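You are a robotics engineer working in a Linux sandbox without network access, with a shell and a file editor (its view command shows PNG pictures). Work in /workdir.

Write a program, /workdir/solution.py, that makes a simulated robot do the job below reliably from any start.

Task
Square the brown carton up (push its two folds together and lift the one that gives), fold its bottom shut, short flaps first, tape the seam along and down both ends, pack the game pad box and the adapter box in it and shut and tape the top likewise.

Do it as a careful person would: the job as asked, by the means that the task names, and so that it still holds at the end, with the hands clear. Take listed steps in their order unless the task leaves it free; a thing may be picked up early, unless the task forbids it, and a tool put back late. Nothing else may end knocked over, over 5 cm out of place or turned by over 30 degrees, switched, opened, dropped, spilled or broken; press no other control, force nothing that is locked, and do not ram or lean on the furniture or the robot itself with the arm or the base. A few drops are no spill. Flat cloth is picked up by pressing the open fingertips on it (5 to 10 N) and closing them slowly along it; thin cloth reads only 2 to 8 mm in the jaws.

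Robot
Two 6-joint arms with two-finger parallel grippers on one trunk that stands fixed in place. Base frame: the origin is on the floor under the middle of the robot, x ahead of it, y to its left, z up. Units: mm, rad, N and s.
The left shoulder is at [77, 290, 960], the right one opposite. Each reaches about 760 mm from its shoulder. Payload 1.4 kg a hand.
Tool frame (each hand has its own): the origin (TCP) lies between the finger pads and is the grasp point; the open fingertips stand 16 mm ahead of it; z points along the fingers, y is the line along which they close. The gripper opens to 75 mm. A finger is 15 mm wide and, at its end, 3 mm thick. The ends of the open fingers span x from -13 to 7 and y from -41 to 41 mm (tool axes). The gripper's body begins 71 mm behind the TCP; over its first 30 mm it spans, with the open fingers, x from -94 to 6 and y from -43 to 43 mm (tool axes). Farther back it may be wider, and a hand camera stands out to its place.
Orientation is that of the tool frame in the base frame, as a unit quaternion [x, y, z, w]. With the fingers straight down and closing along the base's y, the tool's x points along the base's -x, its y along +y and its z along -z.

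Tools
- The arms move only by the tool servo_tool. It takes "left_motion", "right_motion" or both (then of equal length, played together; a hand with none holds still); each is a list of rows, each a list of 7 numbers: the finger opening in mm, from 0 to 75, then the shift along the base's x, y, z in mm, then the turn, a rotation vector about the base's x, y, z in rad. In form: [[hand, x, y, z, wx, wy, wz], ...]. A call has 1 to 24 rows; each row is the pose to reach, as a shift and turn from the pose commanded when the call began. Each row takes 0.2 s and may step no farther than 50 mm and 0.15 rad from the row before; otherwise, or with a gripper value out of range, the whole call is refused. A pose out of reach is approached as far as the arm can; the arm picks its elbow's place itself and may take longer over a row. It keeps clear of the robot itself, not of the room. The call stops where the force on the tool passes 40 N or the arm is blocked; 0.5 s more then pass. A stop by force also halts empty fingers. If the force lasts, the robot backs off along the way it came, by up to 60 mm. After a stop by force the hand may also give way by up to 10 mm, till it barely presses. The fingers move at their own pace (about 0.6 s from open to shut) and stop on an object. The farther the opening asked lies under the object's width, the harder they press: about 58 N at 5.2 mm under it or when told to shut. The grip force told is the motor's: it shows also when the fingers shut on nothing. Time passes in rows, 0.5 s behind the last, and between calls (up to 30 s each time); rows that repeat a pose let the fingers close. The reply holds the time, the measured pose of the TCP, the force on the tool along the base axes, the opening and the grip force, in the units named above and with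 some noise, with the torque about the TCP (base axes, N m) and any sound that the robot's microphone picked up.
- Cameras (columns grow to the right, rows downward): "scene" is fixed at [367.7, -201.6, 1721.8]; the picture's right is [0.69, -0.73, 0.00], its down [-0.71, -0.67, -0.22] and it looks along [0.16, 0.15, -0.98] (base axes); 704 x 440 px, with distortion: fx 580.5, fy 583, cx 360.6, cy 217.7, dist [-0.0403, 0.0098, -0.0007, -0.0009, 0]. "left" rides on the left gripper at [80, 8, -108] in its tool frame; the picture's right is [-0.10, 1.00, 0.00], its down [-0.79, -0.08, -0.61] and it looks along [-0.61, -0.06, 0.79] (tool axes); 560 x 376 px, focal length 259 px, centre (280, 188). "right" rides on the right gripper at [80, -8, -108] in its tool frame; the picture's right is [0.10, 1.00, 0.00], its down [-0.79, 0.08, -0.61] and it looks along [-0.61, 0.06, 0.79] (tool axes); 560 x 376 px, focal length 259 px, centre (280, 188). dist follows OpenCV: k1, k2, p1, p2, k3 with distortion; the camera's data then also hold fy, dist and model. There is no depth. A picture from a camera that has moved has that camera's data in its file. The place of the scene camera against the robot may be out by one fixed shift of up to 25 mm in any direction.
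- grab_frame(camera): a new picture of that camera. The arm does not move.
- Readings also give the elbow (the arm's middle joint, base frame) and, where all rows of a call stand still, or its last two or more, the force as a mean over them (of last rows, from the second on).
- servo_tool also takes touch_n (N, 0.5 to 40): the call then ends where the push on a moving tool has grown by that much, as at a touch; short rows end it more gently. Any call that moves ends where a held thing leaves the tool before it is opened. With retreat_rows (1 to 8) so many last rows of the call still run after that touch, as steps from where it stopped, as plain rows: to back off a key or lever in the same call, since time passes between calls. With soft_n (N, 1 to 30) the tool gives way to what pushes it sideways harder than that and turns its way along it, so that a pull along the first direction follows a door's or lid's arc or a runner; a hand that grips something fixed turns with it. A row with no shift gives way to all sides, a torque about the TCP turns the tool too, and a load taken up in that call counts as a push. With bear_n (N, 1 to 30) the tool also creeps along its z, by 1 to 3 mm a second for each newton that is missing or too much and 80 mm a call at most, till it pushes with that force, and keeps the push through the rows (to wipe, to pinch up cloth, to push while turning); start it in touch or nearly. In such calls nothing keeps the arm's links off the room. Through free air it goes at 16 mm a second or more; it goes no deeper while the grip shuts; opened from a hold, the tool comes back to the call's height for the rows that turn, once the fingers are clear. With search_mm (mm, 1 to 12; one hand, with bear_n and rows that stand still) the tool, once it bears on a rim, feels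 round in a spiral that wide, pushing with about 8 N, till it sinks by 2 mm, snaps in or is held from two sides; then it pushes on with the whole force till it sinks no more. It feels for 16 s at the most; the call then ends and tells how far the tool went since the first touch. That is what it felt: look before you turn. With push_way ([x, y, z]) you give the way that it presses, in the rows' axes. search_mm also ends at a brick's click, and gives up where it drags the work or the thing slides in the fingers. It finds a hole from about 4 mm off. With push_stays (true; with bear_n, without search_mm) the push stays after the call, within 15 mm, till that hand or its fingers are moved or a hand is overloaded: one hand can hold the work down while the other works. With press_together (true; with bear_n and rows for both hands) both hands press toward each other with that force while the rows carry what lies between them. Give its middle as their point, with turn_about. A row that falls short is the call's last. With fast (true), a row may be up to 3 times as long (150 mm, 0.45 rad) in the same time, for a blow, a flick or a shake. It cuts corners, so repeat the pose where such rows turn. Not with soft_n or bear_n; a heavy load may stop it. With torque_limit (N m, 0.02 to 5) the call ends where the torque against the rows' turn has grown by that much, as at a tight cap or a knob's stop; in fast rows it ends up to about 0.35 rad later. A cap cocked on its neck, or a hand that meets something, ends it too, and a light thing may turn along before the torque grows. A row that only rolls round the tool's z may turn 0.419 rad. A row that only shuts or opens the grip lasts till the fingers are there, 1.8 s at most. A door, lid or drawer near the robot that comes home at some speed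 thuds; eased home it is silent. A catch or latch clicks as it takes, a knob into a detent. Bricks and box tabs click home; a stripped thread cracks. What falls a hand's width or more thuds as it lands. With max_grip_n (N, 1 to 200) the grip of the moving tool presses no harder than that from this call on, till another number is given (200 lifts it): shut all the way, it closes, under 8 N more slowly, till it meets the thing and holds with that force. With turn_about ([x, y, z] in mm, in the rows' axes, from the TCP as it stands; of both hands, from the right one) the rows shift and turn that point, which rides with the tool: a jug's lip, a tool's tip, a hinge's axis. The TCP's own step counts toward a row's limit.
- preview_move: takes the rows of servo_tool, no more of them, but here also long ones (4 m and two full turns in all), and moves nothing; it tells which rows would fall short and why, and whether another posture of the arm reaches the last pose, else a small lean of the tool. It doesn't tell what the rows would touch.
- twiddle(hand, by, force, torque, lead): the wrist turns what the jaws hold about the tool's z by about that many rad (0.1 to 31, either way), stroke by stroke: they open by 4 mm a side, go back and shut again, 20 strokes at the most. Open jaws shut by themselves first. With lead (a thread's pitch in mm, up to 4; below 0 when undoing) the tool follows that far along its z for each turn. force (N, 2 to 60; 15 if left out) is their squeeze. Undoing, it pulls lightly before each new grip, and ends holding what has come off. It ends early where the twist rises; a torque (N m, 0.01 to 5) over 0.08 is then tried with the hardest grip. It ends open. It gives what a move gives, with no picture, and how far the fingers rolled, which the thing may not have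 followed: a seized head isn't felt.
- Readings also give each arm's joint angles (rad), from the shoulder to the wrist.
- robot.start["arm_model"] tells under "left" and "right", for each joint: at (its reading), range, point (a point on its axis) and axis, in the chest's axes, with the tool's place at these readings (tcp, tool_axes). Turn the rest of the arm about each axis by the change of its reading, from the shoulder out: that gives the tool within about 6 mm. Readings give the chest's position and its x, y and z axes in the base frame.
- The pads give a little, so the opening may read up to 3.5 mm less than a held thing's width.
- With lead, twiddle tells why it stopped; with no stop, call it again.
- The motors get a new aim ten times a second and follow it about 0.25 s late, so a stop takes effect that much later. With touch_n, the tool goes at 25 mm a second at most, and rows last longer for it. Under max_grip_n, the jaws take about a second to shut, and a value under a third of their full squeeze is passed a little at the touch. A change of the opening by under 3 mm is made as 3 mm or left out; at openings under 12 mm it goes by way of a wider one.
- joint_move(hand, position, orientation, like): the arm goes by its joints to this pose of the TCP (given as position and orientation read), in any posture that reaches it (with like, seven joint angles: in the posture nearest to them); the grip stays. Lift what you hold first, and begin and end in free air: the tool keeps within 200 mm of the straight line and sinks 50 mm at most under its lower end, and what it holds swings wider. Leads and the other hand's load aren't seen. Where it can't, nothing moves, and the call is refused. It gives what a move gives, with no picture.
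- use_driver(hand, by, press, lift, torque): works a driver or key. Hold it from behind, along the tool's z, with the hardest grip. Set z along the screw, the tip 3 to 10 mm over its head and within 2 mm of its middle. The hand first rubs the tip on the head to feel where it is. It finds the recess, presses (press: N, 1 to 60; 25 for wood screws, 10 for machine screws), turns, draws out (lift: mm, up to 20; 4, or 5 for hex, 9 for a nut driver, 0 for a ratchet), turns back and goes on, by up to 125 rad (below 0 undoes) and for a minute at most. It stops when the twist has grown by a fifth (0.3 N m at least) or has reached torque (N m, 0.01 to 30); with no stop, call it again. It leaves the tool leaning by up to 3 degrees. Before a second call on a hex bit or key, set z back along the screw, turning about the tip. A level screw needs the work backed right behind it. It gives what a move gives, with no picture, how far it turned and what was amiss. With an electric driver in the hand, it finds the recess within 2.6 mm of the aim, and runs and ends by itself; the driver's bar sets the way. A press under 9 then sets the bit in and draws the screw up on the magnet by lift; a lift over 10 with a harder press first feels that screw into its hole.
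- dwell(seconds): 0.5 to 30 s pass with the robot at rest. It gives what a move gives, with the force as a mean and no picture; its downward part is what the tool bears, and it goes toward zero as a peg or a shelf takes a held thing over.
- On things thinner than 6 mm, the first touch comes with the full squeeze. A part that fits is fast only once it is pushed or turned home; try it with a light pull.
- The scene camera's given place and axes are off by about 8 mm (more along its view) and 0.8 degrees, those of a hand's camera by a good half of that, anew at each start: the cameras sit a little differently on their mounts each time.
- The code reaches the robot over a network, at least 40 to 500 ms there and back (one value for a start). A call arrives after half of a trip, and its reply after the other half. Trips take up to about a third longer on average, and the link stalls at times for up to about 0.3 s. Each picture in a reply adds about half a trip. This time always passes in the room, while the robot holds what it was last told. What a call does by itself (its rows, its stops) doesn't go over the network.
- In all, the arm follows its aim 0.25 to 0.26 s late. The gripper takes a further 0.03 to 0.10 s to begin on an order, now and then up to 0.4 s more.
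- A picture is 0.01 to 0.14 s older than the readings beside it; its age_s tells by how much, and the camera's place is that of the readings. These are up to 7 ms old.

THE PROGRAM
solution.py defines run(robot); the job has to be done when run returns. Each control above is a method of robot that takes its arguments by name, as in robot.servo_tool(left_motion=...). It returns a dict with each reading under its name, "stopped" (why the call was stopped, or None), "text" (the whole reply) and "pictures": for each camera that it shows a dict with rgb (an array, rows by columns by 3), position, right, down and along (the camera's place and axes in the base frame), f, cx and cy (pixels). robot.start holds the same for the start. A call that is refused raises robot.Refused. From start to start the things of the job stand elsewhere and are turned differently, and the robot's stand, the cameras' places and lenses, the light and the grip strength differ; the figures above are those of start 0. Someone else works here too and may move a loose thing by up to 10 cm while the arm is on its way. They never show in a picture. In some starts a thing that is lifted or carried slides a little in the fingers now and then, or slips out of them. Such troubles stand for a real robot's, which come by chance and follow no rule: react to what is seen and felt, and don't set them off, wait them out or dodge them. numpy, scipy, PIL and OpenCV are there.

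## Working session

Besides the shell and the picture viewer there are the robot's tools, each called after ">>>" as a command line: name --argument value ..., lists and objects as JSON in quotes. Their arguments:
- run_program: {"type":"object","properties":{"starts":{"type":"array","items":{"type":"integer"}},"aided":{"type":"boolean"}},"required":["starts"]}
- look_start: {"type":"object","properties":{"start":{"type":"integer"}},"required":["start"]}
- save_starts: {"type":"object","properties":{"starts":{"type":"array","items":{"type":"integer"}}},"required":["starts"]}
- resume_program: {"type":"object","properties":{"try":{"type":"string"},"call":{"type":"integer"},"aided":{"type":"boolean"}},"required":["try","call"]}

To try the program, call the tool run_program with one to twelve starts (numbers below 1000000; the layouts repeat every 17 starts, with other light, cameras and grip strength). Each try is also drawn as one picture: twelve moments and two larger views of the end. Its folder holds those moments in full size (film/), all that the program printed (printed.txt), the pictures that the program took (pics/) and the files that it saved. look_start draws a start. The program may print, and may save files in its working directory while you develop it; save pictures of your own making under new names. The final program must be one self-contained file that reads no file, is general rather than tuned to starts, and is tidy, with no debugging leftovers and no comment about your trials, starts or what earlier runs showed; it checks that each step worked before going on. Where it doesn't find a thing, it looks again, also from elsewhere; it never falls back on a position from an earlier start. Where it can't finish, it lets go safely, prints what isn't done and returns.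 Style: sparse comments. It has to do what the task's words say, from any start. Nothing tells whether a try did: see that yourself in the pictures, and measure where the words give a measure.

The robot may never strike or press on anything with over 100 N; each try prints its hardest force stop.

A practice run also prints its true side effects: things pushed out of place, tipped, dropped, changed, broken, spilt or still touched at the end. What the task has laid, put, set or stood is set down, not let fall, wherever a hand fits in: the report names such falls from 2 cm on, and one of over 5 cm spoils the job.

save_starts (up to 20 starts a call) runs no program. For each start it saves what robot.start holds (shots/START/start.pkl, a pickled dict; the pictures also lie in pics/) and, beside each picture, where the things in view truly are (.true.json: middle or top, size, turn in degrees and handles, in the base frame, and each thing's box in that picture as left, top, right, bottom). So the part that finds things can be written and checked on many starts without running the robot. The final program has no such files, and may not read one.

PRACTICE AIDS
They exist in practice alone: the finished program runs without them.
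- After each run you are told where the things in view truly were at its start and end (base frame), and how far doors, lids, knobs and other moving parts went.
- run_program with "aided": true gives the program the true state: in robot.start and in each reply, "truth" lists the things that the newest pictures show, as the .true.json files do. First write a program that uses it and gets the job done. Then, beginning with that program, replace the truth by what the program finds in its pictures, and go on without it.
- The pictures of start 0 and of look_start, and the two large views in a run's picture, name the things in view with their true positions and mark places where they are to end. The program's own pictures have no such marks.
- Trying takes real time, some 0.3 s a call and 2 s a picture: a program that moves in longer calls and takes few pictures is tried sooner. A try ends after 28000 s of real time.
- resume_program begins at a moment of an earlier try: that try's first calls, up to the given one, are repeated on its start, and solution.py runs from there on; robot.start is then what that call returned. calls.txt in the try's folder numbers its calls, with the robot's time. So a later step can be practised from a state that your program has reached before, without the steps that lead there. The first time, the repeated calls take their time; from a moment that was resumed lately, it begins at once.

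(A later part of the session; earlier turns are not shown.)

```bash
cd /workdir; cat src/see.py src/gun0.py src/f0.py src/f1.py src/f2.py src/f3.py src/f4.py
```

```text
# ---------------------------------------------------------------- pictures

TABLE_Z = 740.0
GREY, TABLE, CARD, BLUE, GREEN, TAPE, RED = range(7)
TINTS = np.array([(0, -0.03), (-0.43, -0.2), (0.2, -0.35), (-0.55, 0.5), (-0.74, -0.46), (0.4, -0.8), (0.85, -0.05)],
                 np.float32)


def tints(rgb):
    """Log red and log blue over green, freed of the camera's colour cast."""
    logs = np.log(cv2.GaussianBlur(rgb.astype(np.float32), (0, 0), 0.7) + 4)
    tint = logs[..., [0, 2]] - logs[..., [1]]
    good = (rgb.max(2) < 245) & (rgb.max(2) > 25)
    count = np.histogram2d(*tint[good].T, 200, [[-1, 1], [-1, 1]])[0]
    count = np.log1p(cv2.GaussianBlur(count, (0, 0), 2.5))
    score = 0
    for kind, weight in ((GREY, 1), (TABLE, 1), (CARD, 0.7)):
        i, j = np.round(TINTS[kind] * 100).astype(int) + 65
        score = score + weight * count[i:i + 71, j:j + 71]
    cast = (np.array(np.unravel_index(score.argmax(), score.shape)) - 35) / 100
    return tint - cast.astype(np.float32)


class View:
    def __init__(self, picture):
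        self.rgb = picture["rgb"]
        axes = np.c_[picture["right"], picture["down"], picture["along"]]
        self.read = self.T = pose(picture["position"], Rotation.from_matrix(axes).as_matrix())
        self.f = vec(picture["f"], picture.get("fy", picture["f"]))
        self.centre = vec(picture["cx"], picture["cy"]) - 0.5
        self.dist = np.array(picture.get("dist", np.zeros(5)), float)
        self.tint = tints(self.rgb)
        self.kind = ((self.tint[:, :, None] - TINTS) ** 2).sum(-1).argmin(-1).astype(np.uint8)

    def project(self, points, T=None):
        T = self.T if T is None else T
        p = (np.asarray(points, float) - T[:3, 3]) @ T[:3, :3]
        x, y = np.moveaxis(np.clip(p[..., :2] / np.maximum(p[..., 2:], 1), -30, 30), -1, 0)
        k1, k2, p1, p2, k3 = self.dist
        r = np.minimum(x * x + y * y, 1)
        s = 1 + r * (k1 + r * (k2 + r * k3))
        return np.stack([x * s + 2 * p1 * x * y + p2 * (r + 2 * x * x),
                         y * s + p1 * (r + 2 * y * y) + 2 * p2 * x * y], -1) * self.f + self.centre

    def floor(self, pixels, z):
        """The points at height z that these pixels show."""
        K = np.array([[self.f[0], 0, self.centre[0]], [0, self.f[1], self.centre[1]], [0, 0, 1]])
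        rays = cv2.undistortPoints(np.asarray(pixels, float).reshape(-1, 1, 2), K, self.dist)[:, 0]
        rays = np.c_[rays, np.ones(len(rays))] @ self.T[:3, :3].T
        return self.T[:3, 3] + rays * (z - self.T[2, 3]) / np.minimum(rays[:, 2:], -1e-3)

    def sample(self, image, pixels, outside=0, smooth=False):
        p = np.asarray(pixels, np.float32)
        return cv2.remap(image, p[..., 0], p[..., 1], cv2.INTER_LINEAR if smooth else cv2.INTER_NEAREST,
                         borderMode=cv2.BORDER_CONSTANT, borderValue=outside)

    def cover(self, solids, T=None):
        mask = np.zeros(self.kind.shape, np.uint8)
        for corners in self.project(solids, T):
            cv2.fillConvexPoly(mask, cv2.convexHull(np.round(corners * 16).astype(np.int32)), 1, shift=4)
        return mask


# ---------------------------------------------------------------- shapes

CORNERS = np.array([(i, j, k) for i in (0, 1) for j in (0, 1) for k in (0, 1)], float)
EDGES = np.array([(a, b) for a in range(8) for b in range(a) if a ^ b in (1, 2, 4)])


def block(origin, *sides):
    return origin + CORNERS @ np.array(sides, float)


def carton_panels(square=90.0, up=(0, 0, 0, 0), down=(0, 0, 0, 0)):
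    """Walls and flaps about the tube's middle; flap angles in the order -x, -y, +x, +y."""
    c, s = 80 * math.cos(rad(square)), 80 * math.sin(rad(square))
    folds = [vec(-s, 110 + c, 0), vec(-s, c - 110, 0), vec(s, -110 - c, 0), vec(s, 110 - c, 0)]
    panels = []
    for k in range(4):
        a, b, half = folds[k], folds[(k + 1) % 4], (51, 47)[k % 2]
        e = unit(b - a)
        n, over = np.cross(e, Z), 3 * (k % 2) * e
        panels.append(block(a - over - half * Z, b - a + 2 * over, 3 * n, 2 * half * Z))
        for end, angle in ((Z, rad(up[k])), (-Z, rad(down[k]))):
            face = n * math.cos(angle) + end * math.sin(angle)
            panels.append(block(a + 3 * e + 1.5 * (n - face) + half * end, b - a - 6 * e, 3 * face,
                                80 * (end * math.cos(angle) - n * math.sin(angle))))
    return np.array(panels)


# ---------------------------------------------------------------- fitting

def outline(view, solids, T, kinds, reach, spacing=5.0):
    """Pairs points on the solids' outline with the nearest place where their colour meets the table's."""
    pixels = view.project(solids, T)
    ends = pixels[:, EDGES].reshape(-1, 2, 2)
    length = np.minimum(np.linalg.norm(ends[:, 1] - ends[:, 0], axis=1), 1500)
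    count = (length // spacing).astype(int)
    edge = np.repeat(np.arange(len(ends)), count)
    if not len(edge):
        return None
    t = np.concatenate([(np.arange(n) + 0.5) / n for n in count if n])
    corner = (edge // len(EDGES) * 8)[:, None] + EDGES[edge % len(EDGES)]
    p = view.project(between(solids, corner, t), T)
    normal = (ends[edge, 1] - ends[edge, 0])[:, ::-1] * (1, -1)
    normal /= np.linalg.norm(normal, axis=1, keepdims=True)
    normal *= np.sign(((p - pixels.mean(1)[edge // len(EDGES)]) * normal).sum(1) + 1e-6)[:, None]
    mask = view.cover(solids, T)
    free = view.sample(mask, p[:, None] + vec(1.3, 4, 8)[:, None] * normal[:, None], 1).max(1) == 0
    if not free.any():
        return None
    corner, t, p, normal = corner[free], t[free], p[free], normal[free]
    steps = np.arange(-reach - 4, reach + 4.1, 0.5)
    line = p[:, None] + steps[:, None] * normal[:, None]
    kind = view.sample(view.kind, line, 255)
    way = TINTS[TABLE] - TINTS[kinds[0]]
    level = (view.sample(view.tint, line, smooth=True) - TINTS[kinds[0]]) @ way / (way @ way) - 0.5
    inside, table = np.isin(kind, kinds), kind == TABLE
    n = len(steps) - 17
    hit = ((level[:, 8:8 + n] < 0) & (level[:, 9:9 + n] >= 0) & inside[:, 3:3 + n] & inside[:, :n]
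           & table[:, 14:14 + n] & table[:, 17:17 + n])
    found = hit.any(1)
    i = np.where(hit, abs(steps[8:8 + n]), 1e9).argmin(1)[found] + 8
    a, b = level[found, i], level[found, i + 1]
    seen = p[found] + (steps[i] + 0.5 * a / (a - b))[:, None] * normal[found]
    return corner[found], t[found], normal[found], seen


def between(solids, corner, t):
    points = solids.reshape(-1, 3)
    return points[corner[:, 0]] * (1 - t[:, None]) + points[corner[:, 1]] * t[:, None]


def fit(model, guess, spread, reaches=(14, 7, 3, 2)):
    """Fits the numbers that model() turns into (view, camera pose, solids, colours) items. Returns them, their
    uncertainty and each item's count of matching outline points."""
    guess, spread = np.array(guess, float), np.array(spread, float)
    u, unsure = np.zeros(len(guess)), np.ones(len(guess))
    for reach in reaches:
        pairs = [outline(view, solids, T, kinds, reach) for view, T, solids, kinds in model(guess + u * spread)]

        def misses(u):
            return [((view.project(between(solids, *pair[:2]), T) - pair[3]) * pair[2]).sum(1) if pair else np.zeros(0)
                    for (view, T, solids, _), pair in zip(model(guess + u * spread), pairs)]

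        for _ in range(3):
            r = np.concatenate(misses(u))
            J = np.array([np.concatenate(misses(u + d)) - r for d in 1e-3 * np.eye(len(u))]).T / 1e-3
            weight = 0.2 / (1 + (r / max(0.25 * reach, 0.8)) ** 2)
            H = J.T * weight @ J + np.eye(len(u))
            u = u - np.linalg.solve(H, J.T @ (weight * r) + u)
            unsure = np.sqrt(np.diag(np.linalg.inv(H)))
    return guess + u * spread, unsure * spread, [int((abs(r) < 1.5).sum()) for r in misses(u)]


def nudged(T, d):
    """T moved by d: three shifts and three turns, in its own axes."""
    return T @ pose(d[:3], rot(d[3:]))

def tip(p,R,y=0.0,z=16.0):
    return pose(np.asarray(p,float)-R@vec(-3,y,z),R)
def lean(b):
    return aim((0,math.sin(rad(b)),-math.cos(rad(b))),-X)
ROLLER=vec(141.5,-50.5,0)
def hold(gam,flip,u=-58):   # tool in gun frame
    g=rad(gam); return pose((u,-18,-6),aim((math.cos(g),0,-math.sin(g)),flip*vec(-math.sin(g),0,-math.cos(g))))
def lying(x,y,yaw): return pose((x,y,769),rot(Z*rad(yaw)))
def working(p,psi,al):
    t=vec(math.cos(rad(psi)),math.sin(rad(psi)),0); al=rad(al)
    u=-math.cos(al)*Z-math.sin(al)*t; v=-t*math.cos(al)+math.sin(al)*Z
    R=np.c_[u,v,np.cross(u,v)]
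    return pose(p-R@ROLLER,R)
def look(eye,target,h='left',floor=775):
    k=SIDE[h]; Rc=np.c_[(-0.10*k,1.0,0),(-0.79,-0.08*k,-0.61),(-0.61,-0.06*k,0.79)]
    u_,_,vt=np.linalg.svd(Rc); Rc=u_@vt
    a=unit(np.asarray(target,float)-eye); best=None
    for sp in range(0,360,15):
      for off in (0,0.2,0.35):
        d=rot(a*rad(sp))@unit(np.cross(a,vec(.1,.2,1))); r=np.cross(d,a)
        R=rot(off*r)@np.c_[r,d,a]@Rc.T; T=pose(eye-R@vec(80,8*k,-108),R)
        m=min(joints_for(h,T)[1],0.3,(at(T,vec(0,0,16))[2]-floor)/100,(at(T,vec(-44,0,-110))[2]-floor-45)/100)+off*0.05
        if best is None or m>best[0]: best=(m,T)
    if best[0]<0.03: log('LOOK',best[0])
    return best[1]
G=('red tape gun',)
PT=vec(-3,0,16)
def tipat(p,R,pt=PT): return pose(p-R@pt,R)
def flapgrip(crease,head,h,side=-1,out=56,tw=-32):
    d=vec(math.cos(rad(head)),math.sin(rad(head)),0)
    z=d*math.cos(rad(h))-Z*math.sin(rad(h))
    return pose(crease-out*z,aim(z,np.cross(Z,d)*side)@rot(Y*rad(tw)))
def pointing(head,pitch):
    d=vec(math.cos(rad(head)),math.sin(rad(head)),0)
    return aim(d*math.cos(rad(pitch))-Z*math.sin(rad(pitch)),-d*math.sin(rad(pitch))-Z*math.cos(rad(pitch)))
def short(C,h,a,off=0,r=55,f=0):
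    o=Y*SIDE[h]; a_=rad(a); along=Z*math.cos(a_)-o*math.sin(a_); n=o*math.cos(a_)+Z*math.sin(a_)
    T=C@tipat(110*o+along*r+n*(6+off),pointing(-90*SIDE[h],np.interp(a,[0,90,135],[42,50,62])))
    return loaded(h,T,(-C[:3,:3]@n*f,PT))
def long_(C,h,a,off=0,r=58,f=0,t=8):
    o=X*SIDE[h]; a_=rad(a); along=Z*math.cos(a_)-o*math.sin(a_); n=o*math.cos(a_)+Z*math.sin(a_)
    T=C@tipat(80*o+4*Z+t*SIDE[h]*Y+along*r+n*(7+off),pointing(-80,30) if h=='left' else pointing(25,34))
    return loaded(h,T,(-C[:3,:3]@n*f,PT))
def near(c,yaw,dz=0,h=90,top=922):
    C=pose((*c,top+dz),rot(Z*rad(yaw)))
    return flapgrip(at(C,vec(-81.5,0,0)),yaw,h,-1,56,-3)
def long_(C,h,a,off=0,r=60,f=0,t=0):
    o=X*SIDE[h]; a_=rad(a); along=Z*math.cos(a_)-o*math.sin(a_); n=o*math.cos(a_)+Z*math.sin(a_)
    T=C@tipat(80*o+4*Z+t*Y+along*r+n*(8+off),pointing(-135 if h=='left' else 0,np.interp(a,[20,80],[14,34])))
    return loaded(h,T,(-C[:3,:3]@n*f,PT)) if f else T
def holdpose(C,t=75,f=0,dz=0,x=0):
    T=C@tipat(vec(x,t,4+9+dz),pointing(-90,34))
    return loaded('left',T,(-Z*f,PT))
def carton(A,top=918):
    t=TRUTH['brown carton']; R=rot(Z*rad(t['yaw']+90)); C=pose(vec(*t['centre'][:2],top)+R@vec(81.5,0,0),R); log('C',C[:3,3],t['yaw']+90); return C
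class Flap:
    def __init__(s,C,hand,out,half,dz,heading,pitches):
        s.hand=hand; s.o=C[:3,:3]@out; s.hinge=at(C,half*out+dz*Z); s.heading=heading+math.degrees(math.atan2(C[1,0],C[0,0])); s.pitches=pitches
    def normal(s,a): return s.o*math.cos(rad(a))+Z*math.sin(rad(a))
    def pose(s,a,r,off=0,f=0,fa=None):
        T=tipat(s.hinge+r*s.normal(a+90)+(8+off)*s.normal(a),pointing(s.heading,np.interp(a,*s.pitches)))
        return loaded(s.hand,T,(-f*s.normal(a if fa is None else fa),PT))
    def read(s,A):
        d=at(A.now[s.hand],PT)-s.hinge; x,z=-d@s.o,d[2]; r=math.sqrt(max(x*x+z*z-64,1))
        return math.degrees(math.atan2(x,z)+math.atan2(8,r)),r
def capped(f,most): return f*min(1,most/max(np.linalg.norm(f),1e-6))
def fold(A,F,B,hb,end,r0=58,f0=6.):
    f=0.7*f0; a=-4; r=r0; home=F.hinge.copy(); Bp=B.pose(0,hb,-1)
    for k in range(24):
        nxt=min(a+11,end); fa=max(a,0)+3; H=f*math.cos(rad(fa))
        A.go(step=8,**{F.hand:F.pose(nxt,r0+np.clip(0.5*(r0-r),-8,8),0,f,fa),B.hand:B.pose(0,hb,-1,max(H-0.25*f*math.sin(rad(fa)),0))})
        give=(at(A.now[B.hand],PT)-at(Bp,PT))@B.o
        F.hinge=home-F.o*(max(give,-4)+0.9*H)
        a,r=F.read(A); e=exerted(A,F.hand,PT); f=float(np.clip(-e@F.normal(a),0.8*f0,1.5*f0))
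        log('a %.0f r %.0f f %.1f tan %.1f'%(a,r,-e@F.normal(a),e@F.normal(a+90)),'give %.0f h %.0f'%(give,(at(A.now[B.hand],PT)-B.hinge)[2]))
        if k%3==2: snap(A,'k%d'%k)
        if a>end-7: break
    F.hinge=home
def straddle(C,t=75,f=0,dz=0,x=0,pitch=52):
    return loaded('left',C@tipat(vec(x,t,4+9+dz),pointing(-90,pitch)),(-Z*f,PT))
def fetch(A):
    g0=lying(460,-494,0); H1=hold(90,1); T=g0@H1
    A.swing(right=shifted(T,Z*90),grip={'right':55}); A.go(right=T,step=12,rest=2); A.fingers(right=0)
    U=lying(430,-500,52)@H1
    A.go(right=[shifted(T,Z*50),shifted(U,Z*50),U],step=10,rest=2); A.fingers(right=55); A.go(right=shifted(U,Z*90)); snap(A,'park',('right',),G)
    t=TRUTH['red tape gun']; T=lying(*t['centre'][:2],t['yaw'])@hold(70,-1)
    A.swing(right=shifted(T,Z*90)); A.go(right=T,step=12,rest=2); A.fingers(right=0)
    A.go(right=shifted(T,Z*150),step=14)
H2=hold(70,-1); Hi=inv(H2)
def gun(C,s,z,al,f=vec(0,0,0),x=0):
    psi=90+math.degrees(math.atan2(C[1,0],C[0,0]))
    T=working(at(C,vec(x,s,z+7)),psi,al)@H2
    return loaded('right',T,(4.6*Z,at(Hi,vec(8,-8,0))),(C[:3,:3]@np.asarray(f,float),at(Hi,ROLLER)))
def grep(A,C,tag):
    Gp=inv(C)@A.now['right']@Hi; p=at(Gp,ROLLER)-7*Z
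    log(tag,'roller',p,'al %.0f roll %.0f'%(math.degrees(math.atan2(-Gp[1,0],-Gp[2,0])),math.degrees(math.asin(Gp[2,2]))),'F',-A.force['right']@C[:3,:3],'L',at(inv(C),at(A.now['left'],PT)),A.reply['stopped'] or '')
def park(A):
    U=lying(430,-500,52)@H2
    A.swing(right=shifted(U,Z*200)); A.go(right=shifted(U,Z*40),step=20); A.go(right=loaded('right',U,(3*Z,at(Hi,vec(8,-8,0)))),step=8,rest=2)
    A.fingers(right=55); A.go(right=shifted(U,Z*120))
def vee(h,B,pivot,skew,w=60,out=0,f=0,dz=-21):
    """B: the carton's middle. The open fingertips lie on both sides of one upright edge."""
    s=SIDE[h]; corner=vec(83*s,113*s,dz); b=unit(vec(s,s,0))
    d=rot(Z*rad(skew*s))@-b; y=np.cross(Z,d); y=y*np.sign(y@vec(s,-s,0))
    mid=corner-w/2*vec(y[0],-y[1],0)*1+0
    z=d*math.cos(rad(pivot))-Z*math.sin(rad(pivot))
    T=B@tipat(mid+b*out,aim(z,np.cross(np.cross(z,-Z),z)))
    return loaded(h,T,(-B[:3,:3]@unit(corner*vec(1,1,0))*f+0.5*Z,PT)) if f else T
def rolled(c,kap,th):
    return pose(c,rot(Z*rad(kap))@rot(Y*rad(th))@rot(Z*rad(36.3)))@pose((0,0,21))
```

```bash
cd /workdir; for f in e4 e7 e9 e10 e11 e12 e13 e15 e16 e19 c1; do echo "#### $f"; cat src/$f.py; done; cat dry.py show.py mk.sh mklib.sh
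```

```text
#### e4
def run(robot):
    A=Arms(robot)
    PT=vec(-3,0,16)
    L=lambda y,z,b=-28: tip((440,y,z),lean(b))
    Rr=lambda y,z,b=-8: tip((440,y,z),lean(b))
    tips=lambda: [at(A.now[h],PT) for h in HANDS]
    A.swing(left=L(45,860),right=Rr(-375,860),grip={'left':0,'right':0})
    A.go(left=L(42,755),right=Rr(-375,755),rest=1)
    A.go(left=L(42,724),right=Rr(-375,724),step=5,rest=2)
    zl,zr=[t[2] for t in tips()]
    A.go(left=L(42,zl-3),right=Rr(-375,zr+0),step=5,rest=2)
    A.go(left=L(20,zl-3),right=Rr(-350,zr+0),step=3,rest=2)
    yl,yr=[t[1] for t in tips()]; log(zl,zr,*tips())
    def at_(th,f):
        c,s=math.cos(rad(th)),math.sin(rad(th))
        sh=np.interp(th,[30,90],[0,-130])
        Tl=L(yl+sh+np.interp(th,[30,60,115],[0,-5,5]),zl+np.interp(th,[30,50],[1,14]),np.interp(th,[50,115],[-28,-55]))
        r=np.interp(th,[30,90],[163,152])
        Tr=Rr(yr+sh+163-r*c-3*s,zr+r*s-5*max(c,0)+np.interp(th,[90,170],[0,6]),np.interp(th,[40,115],[-8,-40]))
        d=unit(vec(0,220+160*c,-160*s))
        if th>115: return None,loaded('right',Tr,(vec(0,1.5,-f),PT))
        return loaded('left',Tl,(vec(0,-f*d[1],-4*(th<35)),PT)),loaded('right',Tr,(f*d,PT))
    def arc(ths,fs=None,tag=None):
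        fs=fs or [np.interp(t,[8,15,30,60],[22,16,7,4]) for t in ths]
        w=[at_(t,f) for t,f in zip(ths,fs)]
        if ths[0]>115: A.go(right=[b for a,b in w],step=10,rest=2)
        else: A.go(left=[a for a,b in w],right=[b for a,b in w],step=10,rest=2)
        if tag: log(ths[-1],*tips(),A.force['left'],A.force['right'],A.reply['stopped']); snap(A,f'{tag}{ths[-1]}')
    arc([2,2,8,15],[6,10,22,18])
    arc([22,30,45,60,75,90],None,'th')
    arc([100,115],None,'th')
    arc([116],[8],'th')
    A.go(left=[shifted(A.now['left'],vec(0,60,30)),L(200,950)])
    snap(A,'alone')
    arc([125,135],[7,6],'th')
    arc([145,155],[5,5],'th')
    arc([165],[5],'th')
    arc([150,135,120,105,90,75],[1,1,1,0,0,0],'back')
    A.go(right=shifted(A.cmd['right'],vec(0,-60,80)));snap(A,'free')
    robot.dwell(seconds=20); snap(A,'wait')
#### e7
def flapgrip(crease,head,h,side=-1,out=54,tw=15):
    d=vec(math.cos(rad(head)),math.sin(rad(head)),0)
    z=d*math.cos(rad(h))-Z*math.sin(rad(h))
    return pose(crease-out*z,aim(z,np.cross(Z,d)*side)@rot(Y*rad(tw)))
def run(robot):
    A=Arms(robot); resume(A,14)
    c0=vec(446.5,-186,823)
    T=flapgrip(c0+vec(-51,0,81.5),0,10); reach('right',[T,T@pose((0,0,-50))])
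    A.swing(right=shifted(T@pose((0,0,-50)),vec(0,0,90)),grip={'right':60}); A.go(right=[T@pose((0,0,-50)),shifted(T,vec(0,0,-5))],step=12,rest=2); st(A,'at',['right'])
    A.go(right=T,step=3,rest=4,grip={'right':0}); st(A,'grip',['right']); snap(A,'grip')
    def W(phi,lift,c,head,h=None):
        f=rad(phi); z=740+131*math.sin(f)+83*math.cos(f)+lift
        C=pose((*c,z),rot(Z*rad(head))@rot(Y*f))
        T=flapgrip(at(C,vec(-51,0,81.5)),head,h or phi+3); reach('right',[T],str(phi))
        return loaded('right',T,(Z*1.0,vec(0,0,60)))
    c1=vec(430,-130)
    A.go(right=[W(phi,20,c0[:2]+(c1-c0[:2])*phi/70,45*phi/70) for phi in range(10,71,10)],step=12,turn=0.07,rest=2); snap(A,'70')
    A.go(right=[W(83,12,c1,45)],step=12,turn=0.05,rest=2); st(A,'83',['right']); snap(A,'83')
    A.go(right=W(83,-2,c1,45),step=5,rest=2); st(A,'down',['right']); snap(A,'down')
    A.fingers(right=50); snap(A,'open')
    A.go(right=shifted(A.cmd['right'],vec(10,10,0)),step=5); A.go(right=flapgrip(vec(*c1,1020)+vec(68,68,0),45,60),step=10); snap(A,'free',('scene','right'))
#### e9
def run(robot):
    A=Arms(robot); resume(A,20)
    def near(c,yaw,dz=0,h=90):
        C=pose((*c,922+dz),rot(Z*rad(yaw)))
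        return flapgrip(at(C,vec(-81.5,0,0)),yaw,h,-1,56,-3)
    c0=(427,-126); c1=(420,-85)
    A.go(right=near(c0,44,55,72),grip={'right':50}); A.go(right=near(c0,44),step=10,rest=1); A.fingers(right=0)
    A.go(right=[near(c0,44,12),near(c1,0,12),near(c1,0,-1)],step=8,turn=0.08,rest=2); A.fingers(right=50); A.go(right=near(c1,0,55,72),step=15)
    A.swing(right=tipat(vec(430,-300,1080),pointing(50,50)),grip={'right':75}); snap(A,'free')
    t=TRUTH['brown carton']; yaw=rad(t['yaw']+90); R=rot(Z*yaw); C=pose(vec(*t['centre'][:2],918)+R@vec(81.5,0,0),R); log(C[:3,3],t['yaw'])
    A.swing(grip={'left':75},**{h:short(C,h,0,45) for h in HANDS})
    A.go(rest=2,**{h:short(C,h,0,12) for h in HANDS})
    def rep(tag):
        for h in HANDS:
            o=C[:3,1]*SIDE[h]
            d=at(A.now[h],PT)-C[:3,3]-110*o
            log(tag,h,'ang %.0f r %.0f'%(math.degrees(math.atan2(-d@o,d[2])),math.hypot(d@o,d[2])),'F',A.force[h],A.reply['stopped'] or '')
        snap(A,tag)
    last=0
    for a,f in ((10,1),(30,3),(60,3),(90,3),(115,3),(135,3),(150,4)):
        A.go(step=6,rest=2,**{h:[short(C,h,t,0,f=f) for t in np.linspace(last,a,4)[1:]] for h in HANDS}); rep('a%d'%a); last=a
    robot.dwell(seconds=10)
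    A.go(step=8,**{h:[short(C,h,t) for t in (130,110,90,70)]+[short(C,h,60,50)] for h in HANDS}); rep('back')
    robot.dwell(seconds=10); snap(A,'wait')
#### e10
def run(robot):
    A=Arms(robot); resume(A,23)
    C=pose((417,-85.5,918),rot(Z*rad(-1)))
    A.go(left=short(C,'left',20,70,r=90),right=short(C,'right',20,40,r=80))
    c0=(417,-85.5); c1=(420,-110)
    A.swing(left=tipat(vec(480,150,1040),pointing(-70,35)),right=near(c0,0,60,72),grip={'right':50,'left':0}); A.go(right=near(c0,0),step=10,rest=1); A.fingers(right=0)
    A.go(right=[near(c0,0,12),near(c1,45,12),near(c1,45,-1)],step=8,turn=0.08,rest=2); A.fingers(right=50); A.go(right=near(c1,45,60,72),step=15)
    C=pose((*c1,918),rot(Z*rad(45)))
    A.swing(right=shifted(long_(C,'right',0,40),Z*60),grip={'right':75}); snap(A,'turned'); C=carton(A)
    A.go(rest=0,**{h:long_(C,h,0,35) for h in HANDS})
    A.go(rest=2,step=8,**{h:long_(C,h,0,8) for h in HANDS})
    def rep(tag):
        for h in HANDS:
            o=X*SIDE[h]
            d=at(inv(C),at(A.now[h],PT))-80*o-4*Z
            log(tag,h,'ang %.0f r %.0f t %.0f'%(math.degrees(math.atan2(-d@o,d[2])),math.hypot(d@o,d[2]),d[1]),'F',A.force[h]@C[:3,:3],A.reply['stopped'] or '')
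        snap(A,tag)
    rep('pre')
    last=0
    for a,f in ((3,4),(15,6),(35,6.5),(55,6.5),(75,6.5),(90,7.5)):
        A.go(step=5,rest=2,**{h:[long_(C,h,t,0,f=f) for t in np.linspace(last,a,4)[1:]] for h in HANDS}); rep('a%d'%a); last=a
    robot.dwell(seconds=15)
    A.go(left=[long_(C,'left',a,o) for a,o in ((75,0),(60,10),(45,30))],step=10); rep('up')
    A.swing(left=holdpose(C,dz=85,x=12),grip={'left':70}); rep('over')
    A.go(left=[holdpose(C,dz=35,x=10,f=4),holdpose(C,dz=10,x=3,f=7)],step=8)
    A.go(left=holdpose(C,f=12),rest=2,step=8,grip={'left':50}); rep('hold')
    A.go(right=[long_(C,'right',90,30),long_(C,'right',45,100,t=-100)]); rep('alone')
#### e11
def run(robot):
    A=Arms(robot); resume(A,26)
    C=pose((392.6,-86.4,918),rot(Z*rad(44)))
    L=Flap(C,'left',X,80,4,-135,([0,70],[20,34])); R=Flap(C,'right',-X,80,4,0,([18,70],[76,66])); RB=Flap(C,'right',-X,80,4,0,([0,1],[24,24]))
    A.go(left=L.pose(0,24,10),right=R.pose(0,58,25)); A.go(step=8,left=L.pose(0,24,2),right=R.pose(0,58,8))
    fold(A,R,L,24,88); robot.dwell(seconds=5); snap(A,'near')
    A.go(step=10,right=[R.pose(60,55,5),R.pose(35,45,15),RB.pose(0,10,15),RB.pose(0,-6,0)],left=[L.pose(0,24,8),L.pose(0,58,6)])
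    fold(A,L,RB,-6,88); robot.dwell(seconds=5); snap(A,'far')
    A.go(step=10,left=[L.pose(60,58,10),L.pose(35,60,30)],right=RB.pose(0,20,30)); snap(A,'up')
    C=carton(A)
    A.swing(left=straddle(C,dz=85),grip={'left':75},right=tipat(vec(380,-330,1000),pointing(20,50))); snap(A,'over')
    f=vec(0,0,0)
    for dz in (52,42,32,22,12,4,-2):
        A.go(left=loaded('left',straddle(C,dz=dz),(f,PT)),step=6); e=exerted(A,'left',PT); log(at(inv(C),at(A.now['left'],PT)),e); f=capped(e*vec(.5,.5,1)-Z*1,16)
    A.go(left=straddle(C,f=14),rest=3,grip={'left':50}); snap(A,'hold'); log(at(inv(C),at(A.now['left'],PT)))
    if TRUTH['brown carton front bottom flap']['now']<80 or TRUTH['brown carton back bottom flap']['now']<80: return
    fetch(A)
    A.swing(right=gun(C,-190,40,20)); grep(A,C,'ready'); snap(A,'ready',('scene','left','right'))
#### e12
def run(robot):
    A=Arms(robot); resume(A,32); snap(A,'s'); C=carton(A)
    R=Flap(C@pose((0,-35,0)),'right',-X,80,4,0,([18,70],[76,66]))
    A.go(right=[shifted(A.cmd['right'],Z*60),R.pose(45,55,20)],step=15)
    A.go(step=7,right=[R.pose(55,55,0,1),R.pose(70,55,0,4),R.pose(90,55,0,9)],rest=2); snap(A,'pin'); log(R.read(A)); C=carton(A)
    A.swing(left=straddle(C,dz=75,x=15),grip={'left':75})
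    A.go(step=7,left=[straddle(C,dz=50,x=15),straddle(C,dz=25,x=12,f=3),straddle(C,dz=5,x=6,f=6),straddle(C,f=10)],rest=2); snap(A,'down'); log(at(inv(C),at(A.now['left'],PT)))
    A.go(left=straddle(C,f=16),rest=2)
    A.go(step=10,right=[R.pose(90,55,0,0),R.pose(90,55,50)]); snap(A,'hold'); log(at(inv(C),at(A.now['left'],PT)))
    if TRUTH['brown carton front bottom flap']['now']<80 or TRUTH['brown carton back bottom flap']['now']<80: return
    C=carton(A)
    A.swing(right=tipat(vec(380,-330,1000),pointing(20,50)))
    fetch(A)
    A.swing(right=gun(C,-190,40,20)); grep(A,C,'ready'); snap(A,'ready',('scene','left','right'))
#### e13
def allt(A):
    for t in A.reply.get('truth',[]):
        if 'tape' in t['name']: log({k:v for k,v in t.items() if k not in('box',)})
def run(robot):
    A=Arms(robot); resume(A,33); snap(A,'s'); C=carton(A)
    A.go(right=[gun(C,-150,0,15),gun(C,-140,-50,15)],step=15); grep(A,C,'low')
    A.go(right=gun(C,-125,-50,15,(0,6,0)),step=6,rest=3); grep(A,C,'wall'); snap(A,'wall',('scene','left'))
    A.go(right=gun(C,-125,-25,15,(0,6,2)),step=5); grep(A,C,'w2')
    A.go(right=gun(C,-125,0,20,(0,6,2)),step=5); grep(A,C,'w3'); snap(A,'w3',('scene','left'))
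    A.go(right=[gun(C,-121.5,8.5,25,(0,5,-4)),gun(C,-113,12,30,(0,2,-7)),gun(C,-90,12,38,(0,2,-8))],step=5); grep(A,C,'top'); snap(A,'top',('scene','left'))
    A.go(right=gun(C,-50,12,38,(0,2,-8)),step=8); grep(A,C,'top2'); r=snap(A,'top2',('scene','left'))
    log([t['name'] for t in r['truth']])
#### e15
def pin(C,f=0,dz=0,x=58,t=-25,pitch=30):
    return loaded('left',C@tipat(vec(x,t,4+9+dz),pointing(-143,pitch)),(-Z*f,PT))
def run(robot):
    A=Arms(robot); resume(A,36); snap(A,'s'); C=carton(A)
    A.go(left=shifted(A.cmd['left'],vec(20,20,50))); A.swing(left=pin(C,dz=30,x=90),grip={'left':0})
    A.go(left=[pin(C,dz=10),pin(C,dz=-4,f=12)],step=8,rest=2); snap(A,'pin',('scene','left')); grep(A,C,'pin')
    g=lambda s,z,al,f:gun(C,s,z,al,f,x=-10)
    A.go(right=g(95,12,38,(0,0,-8)),step=8); grep(A,C,'t95')
    A.go(right=[g(113,12,40,(0,0,-6)),g(121.5,8.5,42,(0,-3,-4)),g(125,0,44,(0,-4,-2))],step=4); grep(A,C,'edge'); snap(A,'edge',('scene','left'))
    A.go(right=g(125,-25,44,(0,-4,-2)),step=5); grep(A,C,'w25'); snap(A,'w25')
    A.go(right=g(125,-55,44,(0,-4,-2)),step=5); grep(A,C,'w55'); snap(A,'w55')
    for al in (34,26,18,10):
        A.go(right=g(125,-55,al,(0,-4,-1)),turn=0.04); grep(A,C,'al%d'%al)
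    snap(A,'cut')
    A.go(right=g(165,-45,15,(0,0,0)),step=6); grep(A,C,'away'); snap(A,'away')
    A.go(right=g(165,40,15,(0,0,0)),step=10); grep(A,C,'up'); snap(A,'up')
#### e16
def pin(C,f=0,dz=0,x=58,t=-25,pitch=30):
    return loaded('left',C@tipat(vec(x,t,4+9+dz),pointing(-143,pitch)),(-Z*f,PT))
def run(robot):
    A=Arms(robot); resume(A,38); snap(A,'s'); C=carton(A)
    g=lambda s,z,al,f:gun(C,s,z,al,f,x=-3)
    A.heard=[]
    done=False
    for al,f in ((60,3),(60,4),(49,5),(49,6)):
        for z in (-10,-38):
            A.go(right=g(119,z,al,(0,-f,-1 if z<-20 else 0)),step=5); grep(A,C,'al%d f%.1f w%d'%(al,f,z)); done|='rip' in A.heard
        if done: break
    A.go(right=g(119,-65,al,(0,-f,-1)),step=5); grep(A,C,'w65')
    for al in (44,38,32,20):
        A.go(right=g(121,-65,al,(0,-3.5,-1)),turn=0.04); grep(A,C,'al%d'%al)
        if 'snap' in A.reply['text']: break
    A.go(right=g(165,-45,25,(0,0,0)),step=6); grep(A,C,'away')
    A.go(right=g(165,60,25,(0,0,0)),step=10)
    A.go(right=gun(C,60,110,20)); A.go(right=gun(C,-190,110,20))
    A.go(left=shifted(A.cmd['left'],vec(0,40,90)))
    A.swing(left=tipat(at(C,vec(0,165,30)),pointing(-45,50)),grip={'left':75}); snap(A,'ends',('left','scene'))
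#### e19
def run(robot):
    A=Arms(robot); resume(A,39); snap(A,'s'); C=carton(A)
    c0=C[:3,3]-Z*(47+21); k0=math.degrees(math.atan2(C[1,0],C[0,0]))-36.3; c1=vec(400,-70,0)
    def V(c,k,th,pl,pr,**kw):
        B=rolled(c,k,th); return dict(left=vee('left',B,pl,16,68,**kw),right=vee('right',B,pr,16,68,**kw))
    def way(L): return {h:[v[h] for v in L] for h in HANDS}
    def rep(tag,c,k,th):
        B=rolled(c,k,th); log(tag,*[np.r_[at(inv(B),at(A.now[h],PT)),exerted(A,h,PT)@B[:3,:3]] for h in HANDS],A.reply['stopped'] or ''); snap(A,tag)
    A.go(left=shifted(A.cmd['left'],vec(-20,60,70)),right=shifted(A.cmd['right'],vec(-20,-60,0)))
    A.swing(grip={'left':68,'right':68},**V(c0+Z*90,k0,0,35,38,out=60))
    A.go(**way([V(c0,k0,0,35,38,out=35),V(c0,k0,0,35,38,out=6)]),step=10,rest=1)
    A.go(**way([V(c0,k0,0,35,38,f=1),V(c0,k0,0,35,38,f=6)]),step=2,rest=2); rep('grip',c0,k0,0)
    plan=[(0,10,900,30,32),(30,10,925,22,20),(60,10,932,0,0),(90,5,930,-20,-22),(120,0,915,-25,-25),(150,-8,890,-30,-30),(180,-10,835,-38,-40),(180,-10,812,-38,-40)]
    last=(0,k0,c0[2],35,38); lc=c0*vec(1,1,0)
    for p in plan:
        L=[]
        for t in np.linspace(0,1,7)[1:]:
            th,k,z,pl,pr=vec(*last)*(1-t)+vec(*p)*t; c=lc*(1-t)+c1*t+Z*z; L.append(V(c,k,th,pl,pr,f=6))
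        A.go(**way(L),step=10,turn=0.07,rest=1); rep('th%d'%th,c,k,th); last=p; lc=c1
    A.go(**way([V(c,k,th,pl,pr,f=1),V(c,k,th,pl,pr,out=10),V(c+Z*30,k,th,pl,pr,out=50)]),step=5); snap(A,'free')
#### c1
PARK={'left':tipat(vec(230,290,990),pointing(0,85)),'right':tipat(vec(200,-400,990),pointing(-20,85))}
def run(robot):
    A=Arms(robot); out=[]
    def shot(c):
        r=robot.grab_frame(camera=c); p=r['pictures'][c]
        out.append(dict(cam=c,pic={k:(cv2.imencode('.png',v)[1] if k=='rgb' else v) for k,v in p.items()},truth=r.get('truth'),now=dict(A.now),cmd=dict(A.cmd),q=dict(A.q),w=dict(A.width)))
    A.swing(**PARK); A.go(rest=1,**PARK); shot('scene')
    t=[t for t in out[-1]['truth'] if t['name']=='brown carton'][0]; c=vec(*t['centre'][:2],742)+rot(Z*rad(t['yaw']))@vec(80,0,0)
    rng=np.random.default_rng(1)
    for h in HANDS:
        k=SIDE[h]; Ts=[]
        cand=[]
        while len(cand)<300:
            R=pointing(rng.uniform(-130,130),rng.uniform(20,115))@rot(Z*rng.uniform(-2.2,2.2))
            al=R@unit(vec(-.33,rng.uniform(-.25,.25),.94)); T=pose(c+rng.normal(0,20,3)*vec(1,1,0)-al*rng.uniform(280,400)-R@vec(80,8*k,-108),R)
            q,m=joints_for(h,T); P=links_for(h,q)[0]
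            if m>0.15 and T[2,3]>850 and al[2]<-0.5 and 200<T[0,3]<470 and 150<P[3][0]<500 and P[3][1]<280 and -200<P[3][1]*k and -200<T[1,3]*k and at(T,vec(80,0,-108))[0]>150: cand.append((q,T))
        pick=[cand[0]]
        while len(pick)<18: pick.append(max(cand,key=lambda u:min(np.linalg.norm((u[0]-v[0])*vec(1.5,1.5,1.5,1,1,.5)) for v in pick)))
        Ts=[T for q,T in sorted(pick,key=lambda u:u[0][5])]
        for i,T in enumerate(Ts):
            A.swing(**{h:shifted(T,Z*0)}); A.go(rest=1,**{h:T}); shot(h)
        A.swing(**{h:PARK[h]})
    pickle.dump(out,open('cal.pkl','wb'))
"""Dry run of solution.py on a perfect mock robot: shows reach problems. usage: dry.py [run [call]]"""
import sys,os,glob,pickle,numpy as np
from scipy.spatial.transform import Rotation as Ro
os.makedirs('/workdir/tmp/dry',exist_ok=True); os.chdir('/workdir/tmp/dry'); open('log.txt','w'); sys.path.insert(0,'/workdir')
import solution as S
sys.path.insert(0,'/workdir/tmp'); from clear import clearance
TR=[dict(name='brown carton front bottom flap',now=90),dict(name='brown carton back bottom flap',now=90),dict(name='red tape gun',centre=[430,-500,769],yaw=52),dict(name='brown carton',centre=eval(os.environ.get('CEN','[325,-154,871]')),yaw=float(os.environ.get('YAW',-46)),tilt=90)]
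class Mock:
    class Refused(Exception): pass
    def __init__(s):
        s.start=pickle.load(open('/workdir/shots/15/start.pkl','rb')); s.pics=s.start['pictures']; s.n=0
        s.T={h:S.pose(s.start[h+'_position'],Ro.from_quat(s.start[h+'_orientation']).as_matrix()) for h in S.HANDS}; s.w={h:75 for h in S.HANDS}; s.t=0
        if len(sys.argv)>1:
            d=glob.glob('/workdir/runs/%03d_*'%int(sys.argv[1]))[0]; L=open(d+'/calls.txt').read().split('\n')[:-1]
            s.t=float(L[int(sys.argv[2])-1 if len(sys.argv)>2 else -1].split()[1])+0.06
            r=[r for r in pickle.load(open(d+'/rec.pkl','rb')) if r['reply']['time']<=s.t][-1]; s.T=dict(r['cmd']); s.start=s.reply()
    def reply(s):
        r=dict(time=round(s.t,1),stopped=None,text='',pictures={**{h:s.pics["scene"] for h in S.HANDS},**s.pics},truth=TR)
        for h in S.HANDS:
            r.update({h+'_position':s.T[h][:3,3],h+'_orientation':Ro.from_matrix(s.T[h][:3,:3]).as_quat(),h+'_contact_force':[0,0,0],h+'_torque':[0,0,0],h+'_grip_width':s.w[h],h+'_joint angles':np.insert(S.joints_for(h,s.T[h])[0],2,0)})
        return r
    def servo_tool(s,**k):
        s.n+=1; tr={}
        for h in S.HANDS:
            rows=k.get(h+'_motion')
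            if rows is None: continue
            Ts=[S.pose(s.T[h][:3,3]+r[1:4],S.rot(r[4:])@s.T[h][:3,:3]) for r in rows]
            m=[S.joints_for(h,T)[1] for T in Ts]; i=int(np.argmin(m))
            g=[S.gap(a,b) for a,b in zip([s.T[h]]+Ts,Ts)]
            if max(a for a,b in g)>50 or max(b for a,b in g)>.15: print('call',s.n,h,'STEP',np.max(g,0))
            if m[i]<0.08:
                f=sys._getframe(); names=[]
                while f:
                    if f.f_code.co_filename.endswith('solution.py'): names.append('%s:%d'%(f.f_code.co_name,f.f_lineno))
                    f=f.f_back
                print('call',s.n,h,'margin %.2f row %d/%d'%(m[i],i+1,len(m)),Ts[i][:3,3].round(),S.joints_for(h,Ts[i])[0].round(2),names[-2:])
            low=min(min(S.at(T,S.vec(*p))[2] for p in ((-3,0,16),(-94,43,-71),(-94,-43,-71),(105,0,-108),(-86,0,-160))) for T in Ts)
            if low<float(os.environ.get('LOW',748)): print('call',s.n,h,'LOW',round(low))
            s.T[h]=Ts[-1]; s.w[h]=rows[-1][0]; tr[h]=Ts
        n=len(next(iter(tr.values()))); c=min((clearance(S,*[tr[h][i] if h in tr else s.T[h] for h in S.HANDS])[0],i) for i in range(n))
        if c[0][0]<55: print('call',s.n,'CLEAR',c,n)
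        s.t+=0.5+0.2*len(k.get('left_motion') or k['right_motion']); return s.reply()
    def grab_frame(s,**k): return s.reply()
    def dwell(s,seconds): s.t+=seconds; return s.reply()
m=Mock(); S.run(m); print('dry run done: %d calls, t=%.0f'%(m.n,m.t))
import sys,glob,os
from tools_montage import montage
d=sorted(glob.glob('runs/*'),key=lambda s:int(s.split('/')[1].split('_')[0]))[-1] if len(sys.argv)<2 or sys.argv[1]=='-' else glob.glob('runs/%03d_*'%int(sys.argv[1]))[0]
cols=int(sys.argv[2]) if len(sys.argv)>2 else 4
sc=float(sys.argv[3]) if len(sys.argv)>3 else 0.6
pat=sys.argv[4:] or ['']
fs=sorted(f for f in glob.glob(d+'/**/s[0-9]*.jpg',recursive=True) if any(p in os.path.basename(f) for p in pat))
print(d,len(fs))
if fs: montage(fs,'tmp/a.png',cols,sc,[os.path.basename(f)[:-4] for f in fs])
for f in glob.glob(d+'/**/log.txt',recursive=True):
    if not os.environ.get('Q'): print(open(f).read())
print("last call:",open(d+"/calls.txt").read().split("\n")[-2])
#!/bin/bash
# usage: mk.sh parts... -> solution.py
cd /workdir; cat "$@" > solution.py; python3 -m py_compile solution.py
cat src/core.py src/see.py src/gun0.py src/f0.py src/f1.py src/f2.py src/f4.py > tmp/lib.py
```

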